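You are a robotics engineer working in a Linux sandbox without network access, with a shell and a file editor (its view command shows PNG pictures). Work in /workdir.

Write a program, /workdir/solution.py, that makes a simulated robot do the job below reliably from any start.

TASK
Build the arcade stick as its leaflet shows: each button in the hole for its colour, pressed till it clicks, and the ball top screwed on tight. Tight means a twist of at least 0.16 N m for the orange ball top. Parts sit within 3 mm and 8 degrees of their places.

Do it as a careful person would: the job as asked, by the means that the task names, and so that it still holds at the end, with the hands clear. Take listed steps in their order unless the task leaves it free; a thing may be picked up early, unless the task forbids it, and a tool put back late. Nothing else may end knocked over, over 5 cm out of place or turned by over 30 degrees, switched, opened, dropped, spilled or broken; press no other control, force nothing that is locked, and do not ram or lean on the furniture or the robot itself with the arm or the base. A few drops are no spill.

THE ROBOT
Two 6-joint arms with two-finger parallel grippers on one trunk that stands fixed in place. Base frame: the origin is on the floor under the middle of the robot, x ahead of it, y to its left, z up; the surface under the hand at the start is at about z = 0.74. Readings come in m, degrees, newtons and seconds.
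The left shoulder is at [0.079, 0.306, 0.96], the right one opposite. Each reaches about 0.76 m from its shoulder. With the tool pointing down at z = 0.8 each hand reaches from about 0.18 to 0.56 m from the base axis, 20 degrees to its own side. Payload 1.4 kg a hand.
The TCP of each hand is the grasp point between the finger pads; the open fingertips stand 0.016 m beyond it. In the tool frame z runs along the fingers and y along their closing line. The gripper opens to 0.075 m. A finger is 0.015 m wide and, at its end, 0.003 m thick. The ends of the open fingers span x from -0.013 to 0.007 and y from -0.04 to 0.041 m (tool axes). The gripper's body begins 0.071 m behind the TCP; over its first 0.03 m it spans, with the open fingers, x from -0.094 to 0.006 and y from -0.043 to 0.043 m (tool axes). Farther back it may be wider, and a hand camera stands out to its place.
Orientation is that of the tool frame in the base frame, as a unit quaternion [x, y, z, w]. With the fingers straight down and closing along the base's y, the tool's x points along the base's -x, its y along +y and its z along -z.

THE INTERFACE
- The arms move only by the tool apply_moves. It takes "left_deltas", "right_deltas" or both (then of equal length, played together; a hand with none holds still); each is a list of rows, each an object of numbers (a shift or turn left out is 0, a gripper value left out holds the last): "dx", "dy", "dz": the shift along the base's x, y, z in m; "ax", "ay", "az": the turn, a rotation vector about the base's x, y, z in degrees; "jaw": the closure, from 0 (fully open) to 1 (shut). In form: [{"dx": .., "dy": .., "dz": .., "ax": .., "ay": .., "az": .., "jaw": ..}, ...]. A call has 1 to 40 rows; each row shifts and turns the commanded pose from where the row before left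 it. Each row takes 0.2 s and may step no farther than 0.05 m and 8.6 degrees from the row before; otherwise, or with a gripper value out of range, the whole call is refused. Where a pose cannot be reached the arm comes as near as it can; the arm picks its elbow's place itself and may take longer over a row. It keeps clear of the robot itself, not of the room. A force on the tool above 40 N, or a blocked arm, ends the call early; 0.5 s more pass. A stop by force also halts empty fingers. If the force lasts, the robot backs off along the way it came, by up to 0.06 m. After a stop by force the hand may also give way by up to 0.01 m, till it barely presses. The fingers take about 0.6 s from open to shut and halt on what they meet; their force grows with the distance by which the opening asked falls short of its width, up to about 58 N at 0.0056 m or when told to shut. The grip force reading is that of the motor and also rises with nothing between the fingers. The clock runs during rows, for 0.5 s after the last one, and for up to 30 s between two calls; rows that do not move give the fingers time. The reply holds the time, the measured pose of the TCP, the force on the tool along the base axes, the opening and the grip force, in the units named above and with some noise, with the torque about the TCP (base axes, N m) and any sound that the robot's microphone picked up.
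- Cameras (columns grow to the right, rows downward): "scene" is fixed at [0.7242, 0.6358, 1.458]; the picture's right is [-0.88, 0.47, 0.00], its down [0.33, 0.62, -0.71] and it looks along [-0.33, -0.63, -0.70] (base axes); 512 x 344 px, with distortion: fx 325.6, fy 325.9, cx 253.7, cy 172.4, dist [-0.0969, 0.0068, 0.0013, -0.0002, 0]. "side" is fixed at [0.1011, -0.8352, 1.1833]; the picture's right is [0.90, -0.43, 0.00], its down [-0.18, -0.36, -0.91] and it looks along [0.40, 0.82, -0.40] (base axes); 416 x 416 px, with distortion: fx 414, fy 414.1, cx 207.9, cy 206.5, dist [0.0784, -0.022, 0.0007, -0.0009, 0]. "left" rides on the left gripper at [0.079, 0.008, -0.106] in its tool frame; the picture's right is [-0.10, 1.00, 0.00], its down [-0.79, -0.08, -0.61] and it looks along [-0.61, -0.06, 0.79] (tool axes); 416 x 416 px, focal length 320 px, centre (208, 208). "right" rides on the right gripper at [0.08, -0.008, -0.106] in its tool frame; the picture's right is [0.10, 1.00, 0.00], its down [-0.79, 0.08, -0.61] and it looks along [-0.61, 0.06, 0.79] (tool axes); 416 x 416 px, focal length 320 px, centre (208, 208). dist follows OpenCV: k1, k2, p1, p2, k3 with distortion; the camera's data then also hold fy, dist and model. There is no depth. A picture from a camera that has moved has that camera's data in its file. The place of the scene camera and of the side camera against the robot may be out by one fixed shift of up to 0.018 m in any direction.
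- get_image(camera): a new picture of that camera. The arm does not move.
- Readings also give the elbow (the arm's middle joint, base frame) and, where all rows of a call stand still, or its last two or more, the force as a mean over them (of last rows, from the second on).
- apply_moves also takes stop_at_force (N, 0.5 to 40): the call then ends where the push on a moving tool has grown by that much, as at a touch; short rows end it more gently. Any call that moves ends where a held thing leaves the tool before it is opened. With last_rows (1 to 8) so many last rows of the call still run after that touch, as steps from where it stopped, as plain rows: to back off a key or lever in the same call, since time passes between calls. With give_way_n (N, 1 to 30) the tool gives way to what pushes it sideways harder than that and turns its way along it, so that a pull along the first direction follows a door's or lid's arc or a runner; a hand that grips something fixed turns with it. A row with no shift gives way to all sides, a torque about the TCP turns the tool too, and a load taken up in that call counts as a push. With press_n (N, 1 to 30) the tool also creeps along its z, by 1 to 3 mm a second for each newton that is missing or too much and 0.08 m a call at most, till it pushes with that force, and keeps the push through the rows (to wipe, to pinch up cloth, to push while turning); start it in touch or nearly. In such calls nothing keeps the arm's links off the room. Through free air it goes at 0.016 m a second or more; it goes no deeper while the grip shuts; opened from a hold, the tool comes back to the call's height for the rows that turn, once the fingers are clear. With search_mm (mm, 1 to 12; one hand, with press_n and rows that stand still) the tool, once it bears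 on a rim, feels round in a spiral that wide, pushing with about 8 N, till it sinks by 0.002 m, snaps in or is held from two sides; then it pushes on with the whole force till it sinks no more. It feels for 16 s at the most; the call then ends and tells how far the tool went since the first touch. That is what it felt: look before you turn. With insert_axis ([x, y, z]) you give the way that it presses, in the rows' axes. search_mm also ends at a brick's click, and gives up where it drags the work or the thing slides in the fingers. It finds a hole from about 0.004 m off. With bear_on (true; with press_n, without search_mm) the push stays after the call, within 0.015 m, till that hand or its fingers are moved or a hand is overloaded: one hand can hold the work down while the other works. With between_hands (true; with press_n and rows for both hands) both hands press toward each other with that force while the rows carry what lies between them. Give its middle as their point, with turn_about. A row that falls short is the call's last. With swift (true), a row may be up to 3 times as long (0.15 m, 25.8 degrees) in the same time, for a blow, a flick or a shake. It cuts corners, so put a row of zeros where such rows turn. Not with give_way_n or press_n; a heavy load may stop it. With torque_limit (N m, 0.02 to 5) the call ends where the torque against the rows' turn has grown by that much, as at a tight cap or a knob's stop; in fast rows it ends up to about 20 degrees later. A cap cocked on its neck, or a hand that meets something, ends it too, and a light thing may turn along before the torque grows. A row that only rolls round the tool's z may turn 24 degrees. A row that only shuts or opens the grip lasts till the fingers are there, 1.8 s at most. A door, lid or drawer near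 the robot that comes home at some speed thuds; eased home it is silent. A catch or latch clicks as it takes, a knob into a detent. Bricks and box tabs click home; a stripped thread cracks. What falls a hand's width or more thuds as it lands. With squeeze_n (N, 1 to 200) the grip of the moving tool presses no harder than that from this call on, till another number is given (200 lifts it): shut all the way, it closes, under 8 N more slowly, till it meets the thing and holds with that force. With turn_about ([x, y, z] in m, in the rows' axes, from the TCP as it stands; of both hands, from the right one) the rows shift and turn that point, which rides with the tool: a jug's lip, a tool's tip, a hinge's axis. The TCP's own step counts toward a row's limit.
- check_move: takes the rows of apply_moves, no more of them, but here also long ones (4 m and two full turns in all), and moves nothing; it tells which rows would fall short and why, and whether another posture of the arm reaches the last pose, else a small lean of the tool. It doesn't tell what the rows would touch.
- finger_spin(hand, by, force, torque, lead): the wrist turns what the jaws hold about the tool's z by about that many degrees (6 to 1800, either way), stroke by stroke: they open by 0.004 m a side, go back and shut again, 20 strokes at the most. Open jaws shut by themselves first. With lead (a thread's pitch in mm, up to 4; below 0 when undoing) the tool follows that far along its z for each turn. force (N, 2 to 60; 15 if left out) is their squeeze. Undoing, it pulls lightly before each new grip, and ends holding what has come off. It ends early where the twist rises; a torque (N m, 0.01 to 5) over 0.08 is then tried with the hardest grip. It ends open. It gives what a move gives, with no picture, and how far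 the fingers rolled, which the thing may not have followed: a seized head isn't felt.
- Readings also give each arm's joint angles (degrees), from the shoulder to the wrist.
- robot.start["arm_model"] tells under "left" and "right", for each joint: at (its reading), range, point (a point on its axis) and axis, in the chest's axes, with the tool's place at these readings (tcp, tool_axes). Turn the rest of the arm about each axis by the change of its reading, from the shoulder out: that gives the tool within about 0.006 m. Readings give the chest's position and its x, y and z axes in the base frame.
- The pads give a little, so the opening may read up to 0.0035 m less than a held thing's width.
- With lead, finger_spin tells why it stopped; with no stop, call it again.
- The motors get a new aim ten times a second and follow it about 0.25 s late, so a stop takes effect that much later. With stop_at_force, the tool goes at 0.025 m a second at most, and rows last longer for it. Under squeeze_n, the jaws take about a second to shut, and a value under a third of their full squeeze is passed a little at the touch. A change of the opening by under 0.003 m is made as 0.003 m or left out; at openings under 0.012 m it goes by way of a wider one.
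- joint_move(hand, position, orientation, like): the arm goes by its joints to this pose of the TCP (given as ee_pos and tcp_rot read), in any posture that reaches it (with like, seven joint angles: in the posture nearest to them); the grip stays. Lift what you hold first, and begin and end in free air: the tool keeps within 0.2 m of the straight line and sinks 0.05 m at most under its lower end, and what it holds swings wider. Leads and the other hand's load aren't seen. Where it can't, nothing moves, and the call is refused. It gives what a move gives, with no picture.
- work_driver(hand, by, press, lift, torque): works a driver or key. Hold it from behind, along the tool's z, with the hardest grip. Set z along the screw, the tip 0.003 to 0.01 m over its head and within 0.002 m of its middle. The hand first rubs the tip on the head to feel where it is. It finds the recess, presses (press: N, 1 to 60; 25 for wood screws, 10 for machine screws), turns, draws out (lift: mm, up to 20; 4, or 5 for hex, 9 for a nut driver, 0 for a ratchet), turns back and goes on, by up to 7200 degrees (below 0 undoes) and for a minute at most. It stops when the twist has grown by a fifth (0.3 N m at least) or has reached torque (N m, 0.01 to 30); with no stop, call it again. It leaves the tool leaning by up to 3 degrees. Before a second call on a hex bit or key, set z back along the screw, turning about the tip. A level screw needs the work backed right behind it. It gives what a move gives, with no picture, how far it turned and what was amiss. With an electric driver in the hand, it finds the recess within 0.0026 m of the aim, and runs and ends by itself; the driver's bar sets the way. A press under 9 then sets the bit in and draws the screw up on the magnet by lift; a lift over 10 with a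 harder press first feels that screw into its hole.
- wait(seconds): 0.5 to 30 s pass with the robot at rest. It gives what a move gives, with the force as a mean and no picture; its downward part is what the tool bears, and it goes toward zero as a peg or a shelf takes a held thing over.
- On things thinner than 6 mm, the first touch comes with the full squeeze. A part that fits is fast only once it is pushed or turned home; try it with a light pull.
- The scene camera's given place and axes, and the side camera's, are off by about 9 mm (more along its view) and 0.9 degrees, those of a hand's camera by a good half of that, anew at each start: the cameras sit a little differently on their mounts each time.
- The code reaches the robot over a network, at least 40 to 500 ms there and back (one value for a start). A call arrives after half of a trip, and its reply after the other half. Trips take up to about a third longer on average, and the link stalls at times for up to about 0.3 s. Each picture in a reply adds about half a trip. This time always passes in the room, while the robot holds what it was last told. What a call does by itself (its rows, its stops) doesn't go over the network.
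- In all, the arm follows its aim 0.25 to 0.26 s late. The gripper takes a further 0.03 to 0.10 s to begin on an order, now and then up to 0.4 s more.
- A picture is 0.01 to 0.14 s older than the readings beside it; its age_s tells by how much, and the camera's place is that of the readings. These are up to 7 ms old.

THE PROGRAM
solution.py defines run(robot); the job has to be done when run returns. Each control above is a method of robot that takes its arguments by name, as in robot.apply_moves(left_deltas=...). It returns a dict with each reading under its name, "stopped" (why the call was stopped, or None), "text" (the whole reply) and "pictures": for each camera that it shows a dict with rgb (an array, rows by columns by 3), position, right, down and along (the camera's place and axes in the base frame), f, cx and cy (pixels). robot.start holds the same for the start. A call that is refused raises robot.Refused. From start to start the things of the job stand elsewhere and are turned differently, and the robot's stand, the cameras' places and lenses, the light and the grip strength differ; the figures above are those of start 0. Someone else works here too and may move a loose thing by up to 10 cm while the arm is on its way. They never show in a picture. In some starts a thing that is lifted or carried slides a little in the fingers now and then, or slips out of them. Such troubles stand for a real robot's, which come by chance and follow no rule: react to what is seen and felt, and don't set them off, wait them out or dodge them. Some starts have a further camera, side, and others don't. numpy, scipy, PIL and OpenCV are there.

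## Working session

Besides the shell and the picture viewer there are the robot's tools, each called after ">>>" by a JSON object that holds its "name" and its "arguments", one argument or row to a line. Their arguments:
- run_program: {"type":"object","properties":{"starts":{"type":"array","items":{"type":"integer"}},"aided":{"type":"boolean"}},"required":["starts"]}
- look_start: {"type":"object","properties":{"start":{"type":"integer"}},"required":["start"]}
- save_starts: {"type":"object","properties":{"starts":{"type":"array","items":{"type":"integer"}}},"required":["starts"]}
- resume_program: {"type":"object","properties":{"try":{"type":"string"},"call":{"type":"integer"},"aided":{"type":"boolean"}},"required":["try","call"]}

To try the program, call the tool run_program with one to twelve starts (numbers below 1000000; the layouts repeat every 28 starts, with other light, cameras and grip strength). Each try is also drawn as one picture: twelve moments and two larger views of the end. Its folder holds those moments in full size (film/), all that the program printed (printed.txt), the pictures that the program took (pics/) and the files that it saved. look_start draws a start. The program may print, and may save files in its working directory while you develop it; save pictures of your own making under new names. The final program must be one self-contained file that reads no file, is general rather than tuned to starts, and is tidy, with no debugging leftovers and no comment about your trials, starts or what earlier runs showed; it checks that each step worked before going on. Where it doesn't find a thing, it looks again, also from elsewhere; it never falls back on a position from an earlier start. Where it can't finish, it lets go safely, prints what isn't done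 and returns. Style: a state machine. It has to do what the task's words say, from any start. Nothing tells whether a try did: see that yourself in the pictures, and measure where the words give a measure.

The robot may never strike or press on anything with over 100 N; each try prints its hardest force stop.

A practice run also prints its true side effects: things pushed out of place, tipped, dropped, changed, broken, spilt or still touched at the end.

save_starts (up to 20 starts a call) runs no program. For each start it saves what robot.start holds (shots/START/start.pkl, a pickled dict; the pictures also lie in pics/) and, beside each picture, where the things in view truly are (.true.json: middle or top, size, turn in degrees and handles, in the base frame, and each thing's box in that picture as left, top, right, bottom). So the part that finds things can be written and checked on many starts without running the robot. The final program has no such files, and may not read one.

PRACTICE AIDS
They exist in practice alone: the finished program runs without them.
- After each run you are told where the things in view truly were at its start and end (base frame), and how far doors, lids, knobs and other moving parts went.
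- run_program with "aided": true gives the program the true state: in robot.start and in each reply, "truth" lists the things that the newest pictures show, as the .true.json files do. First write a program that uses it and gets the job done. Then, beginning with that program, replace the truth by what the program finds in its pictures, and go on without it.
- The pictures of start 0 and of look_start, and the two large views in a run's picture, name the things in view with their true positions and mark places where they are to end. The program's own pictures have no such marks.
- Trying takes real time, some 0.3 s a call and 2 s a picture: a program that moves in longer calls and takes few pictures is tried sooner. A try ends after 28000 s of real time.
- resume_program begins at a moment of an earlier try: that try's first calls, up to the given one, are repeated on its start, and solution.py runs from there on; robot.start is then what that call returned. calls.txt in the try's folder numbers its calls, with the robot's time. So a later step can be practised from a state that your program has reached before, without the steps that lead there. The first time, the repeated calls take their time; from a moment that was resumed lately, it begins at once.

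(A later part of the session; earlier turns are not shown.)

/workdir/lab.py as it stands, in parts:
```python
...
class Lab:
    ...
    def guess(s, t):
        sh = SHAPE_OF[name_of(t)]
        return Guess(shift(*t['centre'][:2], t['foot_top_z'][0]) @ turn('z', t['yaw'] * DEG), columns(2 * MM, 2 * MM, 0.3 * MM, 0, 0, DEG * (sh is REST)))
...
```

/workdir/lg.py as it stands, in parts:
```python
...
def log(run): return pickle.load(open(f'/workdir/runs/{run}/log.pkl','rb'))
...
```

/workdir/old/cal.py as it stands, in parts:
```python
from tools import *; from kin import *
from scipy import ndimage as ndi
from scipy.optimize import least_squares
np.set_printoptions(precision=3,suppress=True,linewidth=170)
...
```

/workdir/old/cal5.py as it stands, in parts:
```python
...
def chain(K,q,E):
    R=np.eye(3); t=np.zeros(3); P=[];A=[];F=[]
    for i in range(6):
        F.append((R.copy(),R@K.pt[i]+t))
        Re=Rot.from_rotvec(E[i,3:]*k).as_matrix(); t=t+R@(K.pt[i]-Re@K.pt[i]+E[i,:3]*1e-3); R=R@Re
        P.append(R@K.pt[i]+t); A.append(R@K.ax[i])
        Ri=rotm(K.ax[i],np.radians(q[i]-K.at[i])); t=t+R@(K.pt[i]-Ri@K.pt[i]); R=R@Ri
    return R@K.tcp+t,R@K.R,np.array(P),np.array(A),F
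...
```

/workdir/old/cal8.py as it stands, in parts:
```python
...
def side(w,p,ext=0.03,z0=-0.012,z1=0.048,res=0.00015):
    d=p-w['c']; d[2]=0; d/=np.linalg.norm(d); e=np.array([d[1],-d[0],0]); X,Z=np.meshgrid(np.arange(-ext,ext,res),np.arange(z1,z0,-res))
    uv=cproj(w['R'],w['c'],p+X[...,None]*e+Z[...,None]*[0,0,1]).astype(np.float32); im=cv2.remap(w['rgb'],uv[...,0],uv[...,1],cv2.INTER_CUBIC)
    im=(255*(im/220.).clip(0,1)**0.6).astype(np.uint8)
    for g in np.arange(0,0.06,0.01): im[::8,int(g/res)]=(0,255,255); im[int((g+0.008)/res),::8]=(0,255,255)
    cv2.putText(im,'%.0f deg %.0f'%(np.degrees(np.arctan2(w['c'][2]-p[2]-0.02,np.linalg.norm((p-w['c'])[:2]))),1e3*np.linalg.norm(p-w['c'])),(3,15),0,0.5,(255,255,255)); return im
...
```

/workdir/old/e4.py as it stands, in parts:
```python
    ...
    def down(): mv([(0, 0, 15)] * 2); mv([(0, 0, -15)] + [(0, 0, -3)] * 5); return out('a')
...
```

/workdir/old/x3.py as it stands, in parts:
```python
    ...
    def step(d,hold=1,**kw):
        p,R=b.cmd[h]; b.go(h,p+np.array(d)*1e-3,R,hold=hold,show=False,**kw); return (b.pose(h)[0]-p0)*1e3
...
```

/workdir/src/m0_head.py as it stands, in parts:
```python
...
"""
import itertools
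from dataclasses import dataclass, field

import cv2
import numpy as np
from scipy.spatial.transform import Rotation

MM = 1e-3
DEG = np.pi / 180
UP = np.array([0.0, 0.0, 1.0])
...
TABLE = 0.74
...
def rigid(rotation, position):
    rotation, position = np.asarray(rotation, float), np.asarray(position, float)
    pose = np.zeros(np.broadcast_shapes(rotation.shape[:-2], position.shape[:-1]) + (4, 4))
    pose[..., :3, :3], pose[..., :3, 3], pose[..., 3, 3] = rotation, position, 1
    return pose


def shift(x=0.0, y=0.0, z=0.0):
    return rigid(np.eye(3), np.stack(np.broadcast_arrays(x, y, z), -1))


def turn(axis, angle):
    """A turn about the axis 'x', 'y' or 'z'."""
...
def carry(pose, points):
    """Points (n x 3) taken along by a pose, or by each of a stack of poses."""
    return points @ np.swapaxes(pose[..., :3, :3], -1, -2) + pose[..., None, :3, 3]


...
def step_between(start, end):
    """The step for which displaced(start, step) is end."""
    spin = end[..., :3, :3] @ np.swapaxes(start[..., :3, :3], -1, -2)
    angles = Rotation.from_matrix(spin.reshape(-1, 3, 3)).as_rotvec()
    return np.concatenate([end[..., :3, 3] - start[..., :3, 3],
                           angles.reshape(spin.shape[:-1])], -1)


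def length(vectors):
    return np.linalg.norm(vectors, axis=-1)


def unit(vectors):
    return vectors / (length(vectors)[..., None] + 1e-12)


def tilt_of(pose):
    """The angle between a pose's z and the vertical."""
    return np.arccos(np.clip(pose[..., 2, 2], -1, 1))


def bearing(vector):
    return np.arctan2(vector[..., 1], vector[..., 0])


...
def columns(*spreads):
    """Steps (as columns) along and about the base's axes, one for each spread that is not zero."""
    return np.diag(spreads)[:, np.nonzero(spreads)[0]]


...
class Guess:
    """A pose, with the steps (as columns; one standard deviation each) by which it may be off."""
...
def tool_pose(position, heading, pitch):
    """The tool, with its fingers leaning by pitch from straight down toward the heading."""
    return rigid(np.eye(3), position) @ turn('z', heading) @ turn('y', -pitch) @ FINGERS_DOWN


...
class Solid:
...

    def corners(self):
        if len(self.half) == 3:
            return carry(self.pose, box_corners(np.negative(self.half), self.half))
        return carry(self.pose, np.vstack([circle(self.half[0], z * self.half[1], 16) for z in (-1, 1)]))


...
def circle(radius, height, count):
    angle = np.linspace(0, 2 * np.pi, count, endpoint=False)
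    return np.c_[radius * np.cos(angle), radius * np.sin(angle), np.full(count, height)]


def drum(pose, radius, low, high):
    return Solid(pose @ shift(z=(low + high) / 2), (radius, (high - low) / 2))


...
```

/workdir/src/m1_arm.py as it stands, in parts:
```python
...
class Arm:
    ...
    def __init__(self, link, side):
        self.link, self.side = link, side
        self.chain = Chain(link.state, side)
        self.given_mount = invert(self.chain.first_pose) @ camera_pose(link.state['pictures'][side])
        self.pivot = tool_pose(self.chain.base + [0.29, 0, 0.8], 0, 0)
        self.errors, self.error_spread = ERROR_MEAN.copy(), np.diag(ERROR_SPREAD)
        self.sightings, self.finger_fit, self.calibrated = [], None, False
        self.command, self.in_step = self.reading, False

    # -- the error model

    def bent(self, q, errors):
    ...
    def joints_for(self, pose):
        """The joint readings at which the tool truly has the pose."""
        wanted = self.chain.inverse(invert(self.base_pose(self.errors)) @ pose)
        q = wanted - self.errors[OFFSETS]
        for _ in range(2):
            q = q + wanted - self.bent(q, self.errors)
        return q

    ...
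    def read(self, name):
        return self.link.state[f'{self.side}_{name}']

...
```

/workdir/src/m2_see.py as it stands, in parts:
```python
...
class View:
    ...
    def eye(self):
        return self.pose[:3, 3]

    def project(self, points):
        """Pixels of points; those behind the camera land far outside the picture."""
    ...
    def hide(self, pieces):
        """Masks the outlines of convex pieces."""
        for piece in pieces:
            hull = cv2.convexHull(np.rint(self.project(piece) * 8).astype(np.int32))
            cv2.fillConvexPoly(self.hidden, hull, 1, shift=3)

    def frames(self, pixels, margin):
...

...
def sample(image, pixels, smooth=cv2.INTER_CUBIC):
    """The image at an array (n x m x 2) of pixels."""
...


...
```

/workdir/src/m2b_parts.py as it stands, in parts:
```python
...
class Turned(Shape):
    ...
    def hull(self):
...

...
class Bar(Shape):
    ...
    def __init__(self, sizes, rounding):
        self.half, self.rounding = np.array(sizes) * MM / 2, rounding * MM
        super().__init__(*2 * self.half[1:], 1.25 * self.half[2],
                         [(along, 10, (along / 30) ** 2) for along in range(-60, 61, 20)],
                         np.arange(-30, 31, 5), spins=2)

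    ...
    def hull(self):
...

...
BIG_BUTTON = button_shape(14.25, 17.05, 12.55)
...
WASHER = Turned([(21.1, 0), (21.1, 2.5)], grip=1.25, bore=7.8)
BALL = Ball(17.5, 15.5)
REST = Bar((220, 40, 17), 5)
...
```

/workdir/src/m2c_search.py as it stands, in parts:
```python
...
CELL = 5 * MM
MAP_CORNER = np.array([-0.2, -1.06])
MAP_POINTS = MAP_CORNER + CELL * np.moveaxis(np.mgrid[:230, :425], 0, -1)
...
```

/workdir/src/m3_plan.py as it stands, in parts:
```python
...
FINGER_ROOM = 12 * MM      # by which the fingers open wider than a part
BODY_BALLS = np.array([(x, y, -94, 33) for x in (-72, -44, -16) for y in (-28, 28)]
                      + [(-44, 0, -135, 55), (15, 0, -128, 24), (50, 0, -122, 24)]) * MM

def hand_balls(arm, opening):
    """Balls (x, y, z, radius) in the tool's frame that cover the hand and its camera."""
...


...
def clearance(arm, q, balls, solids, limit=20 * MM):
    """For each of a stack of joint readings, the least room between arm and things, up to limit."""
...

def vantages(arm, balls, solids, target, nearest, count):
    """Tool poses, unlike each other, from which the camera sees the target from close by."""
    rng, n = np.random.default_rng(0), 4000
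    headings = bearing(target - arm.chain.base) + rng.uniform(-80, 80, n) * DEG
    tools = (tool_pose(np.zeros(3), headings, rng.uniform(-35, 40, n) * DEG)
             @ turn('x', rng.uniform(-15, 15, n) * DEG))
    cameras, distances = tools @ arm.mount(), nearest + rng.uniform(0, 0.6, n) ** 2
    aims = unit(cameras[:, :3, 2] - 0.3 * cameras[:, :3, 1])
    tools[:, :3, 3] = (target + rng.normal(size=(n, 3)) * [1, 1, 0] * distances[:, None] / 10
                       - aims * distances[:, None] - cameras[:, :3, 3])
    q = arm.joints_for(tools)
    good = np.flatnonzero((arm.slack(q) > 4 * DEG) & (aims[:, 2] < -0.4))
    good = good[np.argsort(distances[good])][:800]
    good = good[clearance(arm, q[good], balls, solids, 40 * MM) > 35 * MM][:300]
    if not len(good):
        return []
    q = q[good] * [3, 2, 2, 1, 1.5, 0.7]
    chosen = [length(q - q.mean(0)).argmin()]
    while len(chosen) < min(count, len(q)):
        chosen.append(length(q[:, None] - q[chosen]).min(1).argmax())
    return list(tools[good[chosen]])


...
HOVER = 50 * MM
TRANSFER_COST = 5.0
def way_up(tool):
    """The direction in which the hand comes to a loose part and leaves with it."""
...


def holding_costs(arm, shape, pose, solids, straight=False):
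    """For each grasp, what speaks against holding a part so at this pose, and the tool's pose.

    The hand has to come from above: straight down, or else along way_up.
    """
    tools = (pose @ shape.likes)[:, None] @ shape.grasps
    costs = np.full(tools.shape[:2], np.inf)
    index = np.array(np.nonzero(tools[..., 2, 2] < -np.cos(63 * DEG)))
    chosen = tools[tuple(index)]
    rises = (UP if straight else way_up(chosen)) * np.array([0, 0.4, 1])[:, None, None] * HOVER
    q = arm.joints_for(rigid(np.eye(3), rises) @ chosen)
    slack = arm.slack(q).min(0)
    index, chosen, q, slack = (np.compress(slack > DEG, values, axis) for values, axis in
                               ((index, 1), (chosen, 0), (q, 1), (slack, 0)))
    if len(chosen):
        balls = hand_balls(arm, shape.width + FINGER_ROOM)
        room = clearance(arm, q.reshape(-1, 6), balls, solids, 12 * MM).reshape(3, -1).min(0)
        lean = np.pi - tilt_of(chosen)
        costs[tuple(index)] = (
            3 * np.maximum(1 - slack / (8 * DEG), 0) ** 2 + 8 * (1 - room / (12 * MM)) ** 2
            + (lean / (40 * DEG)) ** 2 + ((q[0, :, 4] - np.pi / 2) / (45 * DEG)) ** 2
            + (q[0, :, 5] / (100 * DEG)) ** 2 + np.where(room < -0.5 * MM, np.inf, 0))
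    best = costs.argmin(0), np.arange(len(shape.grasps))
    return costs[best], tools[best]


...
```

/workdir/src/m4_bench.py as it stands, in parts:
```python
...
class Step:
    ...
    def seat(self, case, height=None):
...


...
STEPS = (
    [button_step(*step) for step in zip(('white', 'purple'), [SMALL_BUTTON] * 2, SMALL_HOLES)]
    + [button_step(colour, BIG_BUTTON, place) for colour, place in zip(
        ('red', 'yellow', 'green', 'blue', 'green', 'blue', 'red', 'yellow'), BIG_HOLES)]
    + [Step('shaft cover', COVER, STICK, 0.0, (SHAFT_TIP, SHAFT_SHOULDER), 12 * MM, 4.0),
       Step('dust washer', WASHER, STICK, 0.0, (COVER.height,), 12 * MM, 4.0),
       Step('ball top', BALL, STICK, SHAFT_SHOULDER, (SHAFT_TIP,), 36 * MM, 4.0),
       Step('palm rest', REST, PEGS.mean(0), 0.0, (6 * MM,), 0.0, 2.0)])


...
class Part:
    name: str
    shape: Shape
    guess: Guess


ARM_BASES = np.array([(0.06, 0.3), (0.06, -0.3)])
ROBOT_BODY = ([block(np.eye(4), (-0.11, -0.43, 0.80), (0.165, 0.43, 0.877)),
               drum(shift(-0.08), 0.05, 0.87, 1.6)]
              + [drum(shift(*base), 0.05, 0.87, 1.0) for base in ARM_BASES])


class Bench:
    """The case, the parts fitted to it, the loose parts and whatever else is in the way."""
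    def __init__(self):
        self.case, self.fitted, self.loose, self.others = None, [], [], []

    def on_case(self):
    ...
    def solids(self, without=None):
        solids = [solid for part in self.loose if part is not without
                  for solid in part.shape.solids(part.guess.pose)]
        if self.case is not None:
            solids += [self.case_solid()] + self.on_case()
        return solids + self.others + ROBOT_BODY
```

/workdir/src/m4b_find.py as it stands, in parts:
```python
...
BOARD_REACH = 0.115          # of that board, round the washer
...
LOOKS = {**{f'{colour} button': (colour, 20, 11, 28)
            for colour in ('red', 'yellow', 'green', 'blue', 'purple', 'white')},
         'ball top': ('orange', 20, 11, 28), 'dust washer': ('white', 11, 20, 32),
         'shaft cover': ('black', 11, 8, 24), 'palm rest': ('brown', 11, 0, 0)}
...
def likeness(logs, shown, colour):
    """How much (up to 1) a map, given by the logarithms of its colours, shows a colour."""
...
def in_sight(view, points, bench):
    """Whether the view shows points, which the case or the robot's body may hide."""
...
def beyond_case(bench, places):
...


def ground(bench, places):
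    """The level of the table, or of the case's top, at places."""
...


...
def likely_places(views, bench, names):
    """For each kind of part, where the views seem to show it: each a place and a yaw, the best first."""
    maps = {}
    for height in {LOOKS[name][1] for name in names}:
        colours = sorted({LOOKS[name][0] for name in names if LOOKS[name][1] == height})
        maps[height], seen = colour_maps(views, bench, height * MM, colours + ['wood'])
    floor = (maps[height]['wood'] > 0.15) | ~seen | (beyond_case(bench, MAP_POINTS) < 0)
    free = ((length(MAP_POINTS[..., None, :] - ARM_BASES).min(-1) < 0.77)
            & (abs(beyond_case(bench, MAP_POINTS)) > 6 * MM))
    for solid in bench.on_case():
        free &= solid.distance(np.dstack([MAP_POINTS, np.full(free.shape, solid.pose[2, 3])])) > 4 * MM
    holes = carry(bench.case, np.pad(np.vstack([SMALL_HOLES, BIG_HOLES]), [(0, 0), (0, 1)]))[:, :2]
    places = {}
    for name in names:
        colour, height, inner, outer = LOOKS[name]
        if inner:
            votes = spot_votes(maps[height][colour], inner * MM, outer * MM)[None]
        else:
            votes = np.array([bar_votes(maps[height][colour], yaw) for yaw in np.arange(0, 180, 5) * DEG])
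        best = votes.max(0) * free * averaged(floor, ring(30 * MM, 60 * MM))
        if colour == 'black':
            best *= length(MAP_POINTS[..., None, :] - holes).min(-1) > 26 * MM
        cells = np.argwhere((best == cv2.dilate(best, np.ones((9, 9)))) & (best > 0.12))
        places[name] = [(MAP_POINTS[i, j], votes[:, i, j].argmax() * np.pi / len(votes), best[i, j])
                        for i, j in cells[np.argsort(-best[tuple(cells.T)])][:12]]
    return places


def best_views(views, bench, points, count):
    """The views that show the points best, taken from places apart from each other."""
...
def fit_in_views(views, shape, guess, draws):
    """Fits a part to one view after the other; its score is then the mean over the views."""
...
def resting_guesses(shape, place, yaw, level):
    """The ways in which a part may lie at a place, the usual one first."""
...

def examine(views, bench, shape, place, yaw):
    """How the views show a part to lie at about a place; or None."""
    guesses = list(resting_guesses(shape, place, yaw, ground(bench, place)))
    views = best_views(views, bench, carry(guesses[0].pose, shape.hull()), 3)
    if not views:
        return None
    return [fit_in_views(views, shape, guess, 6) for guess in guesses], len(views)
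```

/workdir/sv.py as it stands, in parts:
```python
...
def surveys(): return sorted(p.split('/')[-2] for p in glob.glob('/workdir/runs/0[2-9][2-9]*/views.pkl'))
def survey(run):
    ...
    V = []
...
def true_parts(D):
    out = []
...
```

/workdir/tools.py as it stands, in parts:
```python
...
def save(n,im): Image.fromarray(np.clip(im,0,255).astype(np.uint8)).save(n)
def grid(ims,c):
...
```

```bash
cd /workdir
python3 - <<'EOF'
p='/workdir/src/m4b_find.py'; s=open(p).read()
s=s[:s.index('def examine(')]
s=s.replace("places[name] = [(MAP_POINTS[i, j], votes[:, i, j].argmax() * np.pi / len(votes), best[i, j])","places[name] = [(MAP_POINTS[i, j], votes[:, i, j].argmax() * np.pi / len(votes))")
s+='''def examine(views, bench, shape, place, yaw, habit):
    """How the views show a part to lie at about a place; or None.

    habit is the edge score by which the usual way of lying is preferred to the others.
    """
    guesses = list(resting_guesses(shape, place, yaw, ground(bench, place)))
    views = best_views(views, bench, carry(guesses[0].pose, shape.hull()), 3)
    if not views:
        return None
    fits = [fit_in_views(views, shape, guess, 6) for guess in guesses]
    for fit in fits[1:]:
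        fit.score -= habit
    return max(fits, key=lambda fit: fit.score)


def find_parts(views, bench, names, habit):
    """Looks for a loose part for each of the names, and notes on the bench those that it finds."""
    kinds = [name for name in LOOKS if name in names]
    for name, places in likely_places(views, bench, kinds).items():
        shape, count, fits = SHAPES[name], names.count(name), []
        for place, yaw in places:
            taken = [part.place for part in bench.loose] + [fit.pose[:3, 3] for fit in fits if fit.score > 0.4]
            if sum(fit.score > 0.55 for fit in fits) < count and all(
                    length(place - other[:2]) > 22 * MM for other in taken):
                fits += filter(None, [examine(views, bench, shape, place, yaw, habit)])
        fits = sorted((fit for fit in fits if fit.score > 0.38), key=lambda fit: -fit.score)
        bench.loose += [Part(name, shape, fit) for fit in fits[:count]]


def find_hole(views, bench, centre):
    """The direction in which the views show the hole of the ball with that centre; or None."""
    rng = np.random.default_rng(0)
    directions = unit(rng.normal(size=(6000, 3)))
    across = unit(np.cross(directions, rng.normal(size=(6000, 3))))
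    rim = circle(1, 0, 8)[:, :2] @ np.stack([across, np.cross(directions, across)], 1)
    mouths = centre + BALL.middle[2] * directions
    sums, total = 0, 0.3
    for view in views:
        fit = fit_in_views([view], BALL, Guess(shift(*centre - BALL.middle), columns(MM, MM, MM, 0, 0, 0)), 1)
        places = mouths + fit.seen[:3, 3] + BALL.middle - centre
        red = np.log(cv2.GaussianBlur(view.rgb[..., 0], (0, 0), 0.8) + 8)
        inner, outer = (sample(red, view.project(places[:, None] + radius * rim), cv2.INTER_LINEAR)
                        for radius in (1.6 * MM, 5 * MM))
        facing = (unit(view.eye - places) * directions).sum(1)
        weight = np.clip(facing - 0.3, 0, 1) * in_sight(view, places, bench) * (fit.score > 0.25)
        sums, total = sums + weight * (outer.min(1) - inner.mean(1)), total + weight
    darkness = sums / total
    if np.max(darkness) < 0.12:
        return None
    near = directions @ directions[darkness.argmax()] > np.cos(20 * DEG)
    return unit(np.maximum(darkness - darkness.max() / 2, 0) * near @ directions)


class Terrain:
    """Where the table is bare, and how high the things that are no part of the job may be."""

    def __init__(self, views, bench):
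        points = np.dstack([MAP_POINTS, np.full(MAP_POINTS.shape[:2], TABLE)])
        known = np.min([solid.distance(points) for solid in bench.solids()], 0) < 15 * MM
        wood, seen = np.zeros(known.shape), np.zeros(known.shape, bool)
        for view in views:
            view = copy.copy(view)
            view.hidden = view.hidden.copy()
            view.hide(carry(part.guess.pose, part.shape.hull()) for part in bench.loose
                      if view.frames(view.project(part.place), -40))
            shown = in_sight(view, points, bench)
            logs = np.log(sample(view.rgb, view.project(points), cv2.INTER_LINEAR) + 8)
            wood = np.maximum(wood, shown * likeness(logs, shown, 'wood') * (logs.mean(2) > 3.4))
            seen |= shown
        self.bare = ndimage.binary_opening(ndimage.median_filter(wood, 3) > 0.4, iterations=1)
        labels, _ = ndimage.label(self.bare)
        self.bare = labels == np.bincount(labels[self.bare], minlength=1).argmax()
        table = np.zeros(known.shape, np.uint8)
        cv2.fillConvexPoly(table, cv2.convexHull(np.int32(np.argwhere(self.bare)[:, ::-1])), 1)
        taken = ndimage.binary_opening(seen & ~self.bare & ~known & (table > 0))
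        heights = taken * (25 * MM + 2 * CELL * ndimage.distance_transform_edt(taken))
        levels = np.arange(27) * 2 * CELL
        self.field = 2 * CELL * ndimage.distance_transform_edt(
            ndimage.maximum_filter(heights, 2)[::2, ::2, None] <= levels)
        self.low = np.r_[MAP_CORNER, TABLE]

    def distance(self, points):
        cells = np.moveaxis(points - self.low, -1, 0) / (2 * CELL)
        return ndimage.map_coordinates(self.field, cells, order=1, cval=1.0) - CELL

    def corners(self):
        return self.low + np.outer([0, 2 * CELL], self.field.shape)


def free_places(bench, shape, without):
    """Places spread over the bare table, near the case, where a part can be set down."""
    room = CELL * ndimage.distance_transform_edt(bench.terrain.bare)
    points = np.dstack([MAP_POINTS, np.full(room.shape, TABLE + 10 * MM)])
    for solid in bench.solids(without) + [drum(shift(*bench.rack), BOARD_REACH - 25 * MM, -0.1, 0.1)]:
        room = np.minimum(room, solid.distance(points))
    reach = length(MAP_POINTS[..., None, :] - ARM_BASES).min(-1)
    needed = length(shape.hull()[:, :2]).max() * (0.5 if shape is REST else 1) + 25 * MM
    merit = np.minimum(room, needed + 30 * MM) - 0.3 * abs(reach - 0.38) - 0.1 * beyond_case(bench, MAP_POINTS)
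    merit[(room < needed) | (reach < 0.2) | (reach > 0.6) | (MAP_POINTS[..., 0] < 0.2)] = -np.inf
    places = []
    while len(places) < 12 and merit.max() > -np.inf:
        places.append(MAP_POINTS[np.unravel_index(merit.argmax(), merit.shape)])
        merit[length(MAP_POINTS - places[-1]) < 80 * MM] = -np.inf
    return places


def spots_for(bench, part, lying):
    """Poses in which a part can be set down: standing, and if need be on its side."""
    shape, places = part.shape, free_places(bench, part.shape, part)
    if shape is WASHER:
        return []
    ways = [(place, yaw * DEG, 0.0) for place in places for yaw in range(0, 180, 20 if shape is REST else 180)]
    if lying:
        ways += [(place, yaw * DEG, tilt) for place in places[:3] for yaw in range(0, 360, 45)
                 for tilt in (shape.lies or (np.pi / 2,))]
    spots = [shape.resting(shift(*place) @ turn('z', yaw) @ turn('y', tilt) @ shift(z=-shape.height / 2), TABLE)
             for place, yaw, tilt in ways]
    if shape is REST:
        line = np.linspace(-1, 1, 12)[:, None] * [REST.half[0], 0, 0] + REST.middle
        solids = bench.solids(part) + [drum(shift(*bench.rack), BOARD_REACH - 25 * MM, -0.1, 0.1)]
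        spots = [spot for spot in spots
                 if min(solid.distance(carry(spot, line)).min() for solid in solids) > 40 * MM
                 and bench.terrain.is_bare(carry(spot, line)).all()]
    return spots
'''
s=s.replace('''    def corners(self):
        return self.low''','''    def is_bare(self, points):
        return ndimage.map_coordinates(self.bare, ((points[:, :2] - MAP_CORNER) / CELL).T, order=0)

    def corners(self):
        return self.low''')
open(p,'w').write(s)

p='/workdir/src/m0_head.py'; s=open(p).read()
s=s.replace("import itertools\nfrom dataclasses import dataclass, field\n","import copy\nimport itertools\nfrom dataclasses import dataclass\n").replace("from scipy.spatial","from scipy import ndimage\nfrom scipy.spatial")
open(p,'w').write(s)

p='/workdir/src/m4_bench.py'; s=open(p).read()
s=s.replace('''(6 * MM,), 0.0, 2.0)])
''','''(8 * MM,), -3 * MM, 2.0)])
SHAPES = {step.name: step.shape for step in STEPS}
''').replace('''    guess: Guess

''','''    guess: Guess
    studied: bool = False      # whether it has been looked at from close by where it lies

    @property
    def place(self):
        return carry(self.guess.pose, self.shape.middle[None])[0]

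''',1).replace('''        self.case, self.fitted, self.loose, self.others = None, [], [], []
''','''        self.case, self.fitted, self.loose = None, [], []
        self.terrain, self.rack = None, np.zeros(3)
''').replace('''        return solids + self.others + ROBOT_BODY''','''        return solids + ROBOT_BODY + [self.terrain] * (self.terrain is not None)''')
open(p,'w').write(s)

p='/workdir/src/m2b_parts.py'; s=open(p).read()
s=s.replace("[(along, 10, (along / 30) ** 2) for along in range(-60, 61, 20)],\n                         np.arange(-30, 31, 5), spins=2)","[(along, 10, (along / 30) ** 2) for along in range(-90, 91, 15)],\n                         np.arange(-45, 46, 5), spins=2)")
open(p,'w').write(s)

p='/workdir/src/m3_plan.py'; s=open(p).read()
s=s.replace("+ [(-44, 0, -135, 55), (15, 0, -128, 24), (50, 0, -122, 24)]) * MM","+ [(-44, 0, -135, 55), (20, 0, -120, 14), (45, 0, -116, 12), (62, 0, -112, 12)]) * MM")
s=s.replace("def vantages(arm, balls, solids, target, nearest, count):","def vantages(arm, balls, solids, target, nearest, count, seed):").replace("rng, n = np.random.default_rng(0), 4000","rng, n = np.random.default_rng(seed), 4000")
s=s[:s.index('def holding_costs(')]
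s+='''def posture_costs(arm, tools, opening, solids, straight):
    """What speaks against each of a stack of tool poses.

    The hand has to come to them from above: straight down, or else along way_up.
    """
    costs = np.full(len(tools), np.inf)
    index = np.flatnonzero(tilt_of(tools) > np.pi - 63 * DEG)
    index = index[arm.slack(arm.joints_for(tools[index])) > DEG]
    if not len(index):
        return costs
    rises = (UP if straight else way_up(tools[index])) * np.array([0, 0.4, 1])[:, None, None] * HOVER
    q = arm.joints_for(rigid(np.eye(3), rises) @ tools[index])
    slack = arm.slack(q).min(0)
    room = clearance(arm, q.reshape(-1, 6), hand_balls(arm, opening), solids, 12 * MM).reshape(3, -1).min(0)
    lean = np.pi - tilt_of(tools[index])
    costs[index] = (3 * np.maximum(1 - slack / (8 * DEG), 0) ** 2 + 8 * (1 - room / (12 * MM)) ** 2
                    + (lean / (40 * DEG)) ** 2 + ((q[0, :, 4] - np.pi / 2) / (45 * DEG)) ** 2
                    + (q[0, :, 5] / (100 * DEG)) ** 2 + np.where((room < -0.5 * MM) | (slack < 0), np.inf, 0))
    for pose in arm.shunned:
        costs += 6 * (length(step_between(pose, tools) / np.repeat([30 * MM, 20 * DEG], 3)) < 1)
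    return costs


def holding_costs(arm, shape, pose, solids, straight=False):
    """For each grasp, what speaks against holding a part so at this pose, and the tool's pose."""
    if isinstance(shape, Turned):
        favoured = UP if 45 * DEG < tilt_of(pose) < 135 * DEG else pose[:3, 3] - arm.chain.base
        favoured = favoured @ pose[:3, :3]
        pose = pose @ turn('z', bearing(favoured))
    tools = (pose @ shape.likes)[:, None] @ shape.grasps
    costs = posture_costs(arm, tools.reshape(-1, 4, 4), shape.width + FINGER_ROOM, solids, straight)
    best = costs.reshape(tools.shape[:2]).argmin(0), np.arange(len(shape.grasps))
    return costs.reshape(tools.shape[:2])[best], tools[best]


@dataclass
class Transfer:
    """One arm takes a part with the tool at one pose and brings it to another."""
    cost: float
    arm: Arm
    take: np.ndarray
    bring: np.ndarray
    final: bool


def plan_transfer(arms, step, pose, seat, find_spots, solids, direct=True):
    """The first transfer on the cheapest way from where a part is to its seat.

    The way may lead over spots: poses at which the part is set down and taken anew. It has to,
    unless direct is true.
    """
    shape = step.shape

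    def options(pose, straight=False):
        costs, tools = zip(*(holding_costs(arm, shape, pose, solids, straight) for arm in arms))
        return np.concatenate(costs), np.concatenate(tools)

    taking, takes = options(pose)
    seating, brings = options(seat, straight=True)
    grasping = np.tile(shape.grasp_costs, len(arms))
    seating = seating + grasping + step.care * ((np.pi - tilt_of(brings)) / (30 * DEG)) ** 2
    onward, final = seating + (0 if direct else np.inf), np.ones(len(seating), bool)
    if (taking + onward).min() > taking.min() + seating.min() + TRANSFER_COST + 1 and (spots := find_spots()):
        resting, tools = map(np.array, zip(*(options(spot) for spot in spots)))
        trusted = np.array([[direct or tilt_of(spot) < DEG] for spot in spots])
        for _ in range(3):
            remaining = (resting + np.where(trusted, np.minimum(seating, onward), onward)).min(1)
            by_spot = resting + grasping + TRANSFER_COST + remaining[:, None]
            best = by_spot.argmin(0), np.arange(len(onward))
            better = by_spot[best] < onward
            onward[better], brings[better] = by_spot[best][better], tools[best][better]
            final[better] = False
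    k = (taking + onward).argmin()
    return Transfer(taking[k] + onward[k], arms[k // len(shape.grasps)], takes[k], brings[k], final[k])


def tools_about(arm, point, beyond, pitches):
    """Tool poses (pitches x headings, clockwise) that have a point so far beyond their TCP."""
    headings = bearing(point - arm.chain.base) + np.arange(108, -109, -4) * DEG
    return tool_pose(point, headings, np.array(pitches)[:, None] * DEG) @ shift(z=-beyond)


def plan_touch(arms, point, beyond, opening, solids, busy):
    """The arm and the tool's pose, as upright as may be, with which to get at a point.

    The arm that is busy already is preferred.
    """
    plans = []
    for arm in arms:
        tools = tools_about(arm, point, beyond, range(-30, 61, 5))[:, ::3].reshape(-1, 4, 4)
        costs = (posture_costs(arm, tools, opening, solids, True) + 2 * (arm is not busy)
                 + ((np.pi - tilt_of(tools)) / (20 * DEG)) ** 2)
        plans.append((costs.min(), arm, tools[costs.argmin()]))
    return min(plans, key=lambda plan: plan[0])


def plan_stroke(arms, centre, opening, solids):
    """The arm and the tool's poses for the best clockwise stroke about the vertical through a ball."""
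    plans = []
    for arm in arms:
        for tools in tools_about(arm, centre, 7 * MM, range(-12, 50, 6)):
            costs = posture_costs(arm, tools, opening, solids, True)
            runs, _ = ndimage.label(costs < 5.5)
            run = runs == np.bincount(runs, runs > 0).argmax()
            if runs.any():
                plans.append((min(run.sum(), 40) / (2 + costs[run].mean()), arm, tools[run][-45:]))
    return max(plans, key=lambda plan: plan[0], default=None)
'''
open(p,'w').write(s)
p='/workdir/src/m1_arm.py'; s=open(p).read()
s=s.replace("""        self.command, self.in_step = self.reading, False

    # -- the error model""","""        self.command, self.in_step = self.reading, False
        self.shunned = []      # poses of the tool at which something has gone wrong

    # -- the error model""")
open(p,'w').write(s)
EOF
cat > t24.py <<'EOF'
from sv import *
ims=[]
for r in surveys()[int(sys.argv[1])::2]:
    D,arms,V=survey(r); B=Bench(); B.case=D['case']; t0=time.time(); find_parts(V,B,[s.name for s in STEPS],0.1); t1=time.time(); T=true_parts(D); o=''
    for p in B.loose:
        d=min(length(carry(p.guess.pose,p.shape.hull()).mean(0)-carry(P,sh.hull()).mean(0)) for n,sh,P in T if n==p.name); o+=' %s%d'%(p.name[:2],d*1e3)+('/%d'%(tilt_of(p.guess.pose)/DEG) if tilt_of(p.guess.pose)>0.1 else '')
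    ball=next(p for p in B.loose if p.shape is BALL); B.rack=next(p for p in B.loose if p.shape is WASHER).place
    h=find_hole(best_views(V,B,carry(ball.guess.pose,BALL.hull()),4),B,ball.place)
    B.terrain=Terrain(V,B); t2=time.time(); F=free_places(B,BIG_BUTTON,None)
    print(r[9:],len(B.loose),o,'hole',None if h is None else (bearing(-h)/DEG//1,np.arccos(-h[2])/DEG//1),len(spots_for(B,next(p for p in B.loose if p.shape is REST),False)),'%.0f %.0f %.0fs'%(t1-t0,t2-t1,time.time()-t2),flush=True)
    H=(B.terrain.field==0).sum(2); H=np.repeat(np.repeat(H,2,0),2,1)[:230,:425]; im=np.dstack([(H>0)*(80+H*6),B.terrain.bare*120,0*H]).astype(np.uint8)
    pt=lambda p:tuple(int(x) for x in ((p[:2]-MAP_CORNER)/CELL)[::-1])
    for p in F: cv2.circle(im,pt(p),3,(255,255,255),1)
    for p in B.loose: cv2.circle(im,pt(p.place),2,(0,255,255),-1)
    ims.append(im[::-1,::-1])
save('v/t%s.png'%sys.argv[1],grid(ims,5))
EOF
export OMP_NUM_THREADS=1 OPENBLAS_NUM_THREADS=1; python3 t24.py 0 & python3 t24.py 1; wait; python3 -c "
from tools import *
a=[np.array(Image.open(f'v/t{k}.png')) for k in (0,1)]; a=[x[:,i*425:i*425+425] for x in a for i in range(5)]; save('v/a.png',grid(a,4))"
```

```text
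127 14  re2 re3 ye1 ye0 gr1 gr0 bl2 bl2 pu1 wh2 ba4 du1 sh1 pa2 hole None 38 13 2 1s
105 14  re1 re1 ye1 ye3 gr1 gr2 bl2 bl1 pu1 wh1 ba3 du3 sh2 pa8 hole (np.float64(-24.0), np.float64(114.0)) 71 14 2 1s
116 14  re4 re2 ye4 ye4 gr2 gr6 bl0 bl3 pu4 wh1 ba6 du5 sh5 pa4 hole None 58 13 2 1s
112 14  re0 re0 ye3 ye3 gr3 gr4 bl2 bl4 pu4 wh3 ba3 du3 sh1 pa4 hole None 50 14 2 1s
121 14  re1 re2 ye2 ye3 gr3 gr4 bl2 bl2 pu2 wh3 ba2 du1 sh2 pa1 hole None 57 14 2 1s
119 14  re2 re1 ye5 ye2 gr5 gr6 bl1 bl5 pu5 wh2 ba4 du4 sh4/90 pa2 hole None 40 15 2 1s
130 14  re1 re2 ye1 ye1 gr1 gr1 bl1 bl5 pu1 wh2 ba2 du2 sh2 pa1 hole None 52 14 2 1s
126 14  re1 re3 ye7 ye7 gr6 gr4 bl4 bl2 pu5 wh3 ba2 du6 sh7/90 pa10 hole None 54 16 2 1s
138 14  re1 re4 ye2 ye0 gr2 gr4 bl2 bl4 pu1 wh3 ba0 du2 sh2 pa1 hole None 66 13 2 1s
135 14  re1 re4 ye3 ye0 gr1 gr2 bl3 bl1 pu2 wh2 ba2 du3 sh2 pa3 hole None 57 20 2 1s
```

View /workdir/v/a.png

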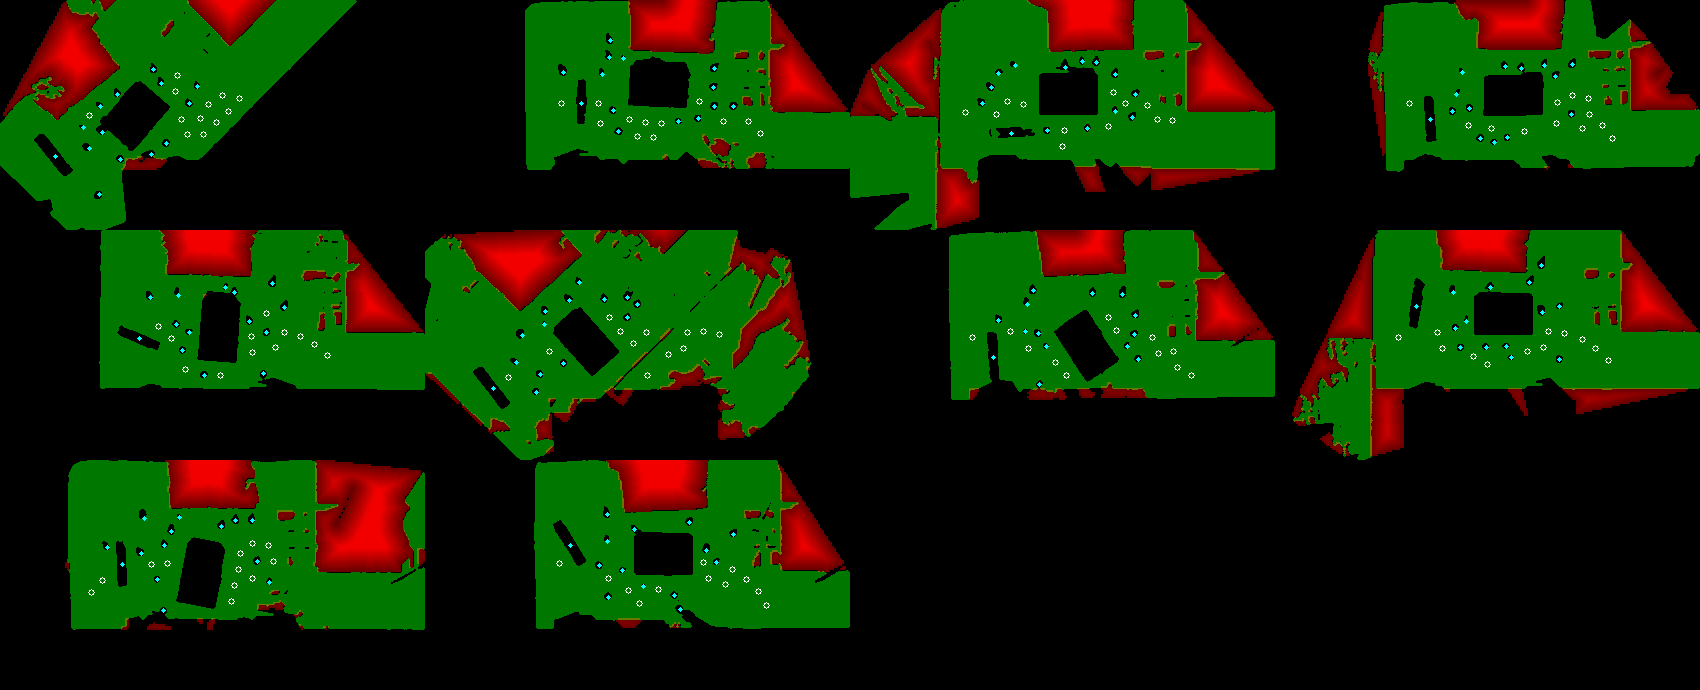

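```bash
cd /workdir; ls; wc -l src/*.py
```

```text
W.pkl
col.pkl
dev.py
e10.py
e11.py
e6.py
e7.py
e8.py
e9.py
g1.py
gb.sh
lab.py
lb.sh
lg.py
old
pics
runs
shots
solution.py
src
start0
sv.py
t1.py
t10.py
t11.py
t12.py
t13.py
t14.py
t15.py
t16.py
t17.py
t18.py
t19.py
t20.py
t21.py
t22.py
t23.py
t24.py
t5.py
t6.py
t7.py
t8.py
t9.py
tools.py
v
wrap.py
  181 src/m0_head.py
  286 src/m1_arm.py
  318 src/m2_see.py
  240 src/m2b_parts.py
   70 src/m2c_search.py
  237 src/m3_plan.py
   77 src/m4_bench.py
  294 src/m4b_find.py
  187 src/m5_hand.py
   72 src/m6_builder.py
 1962 total
```

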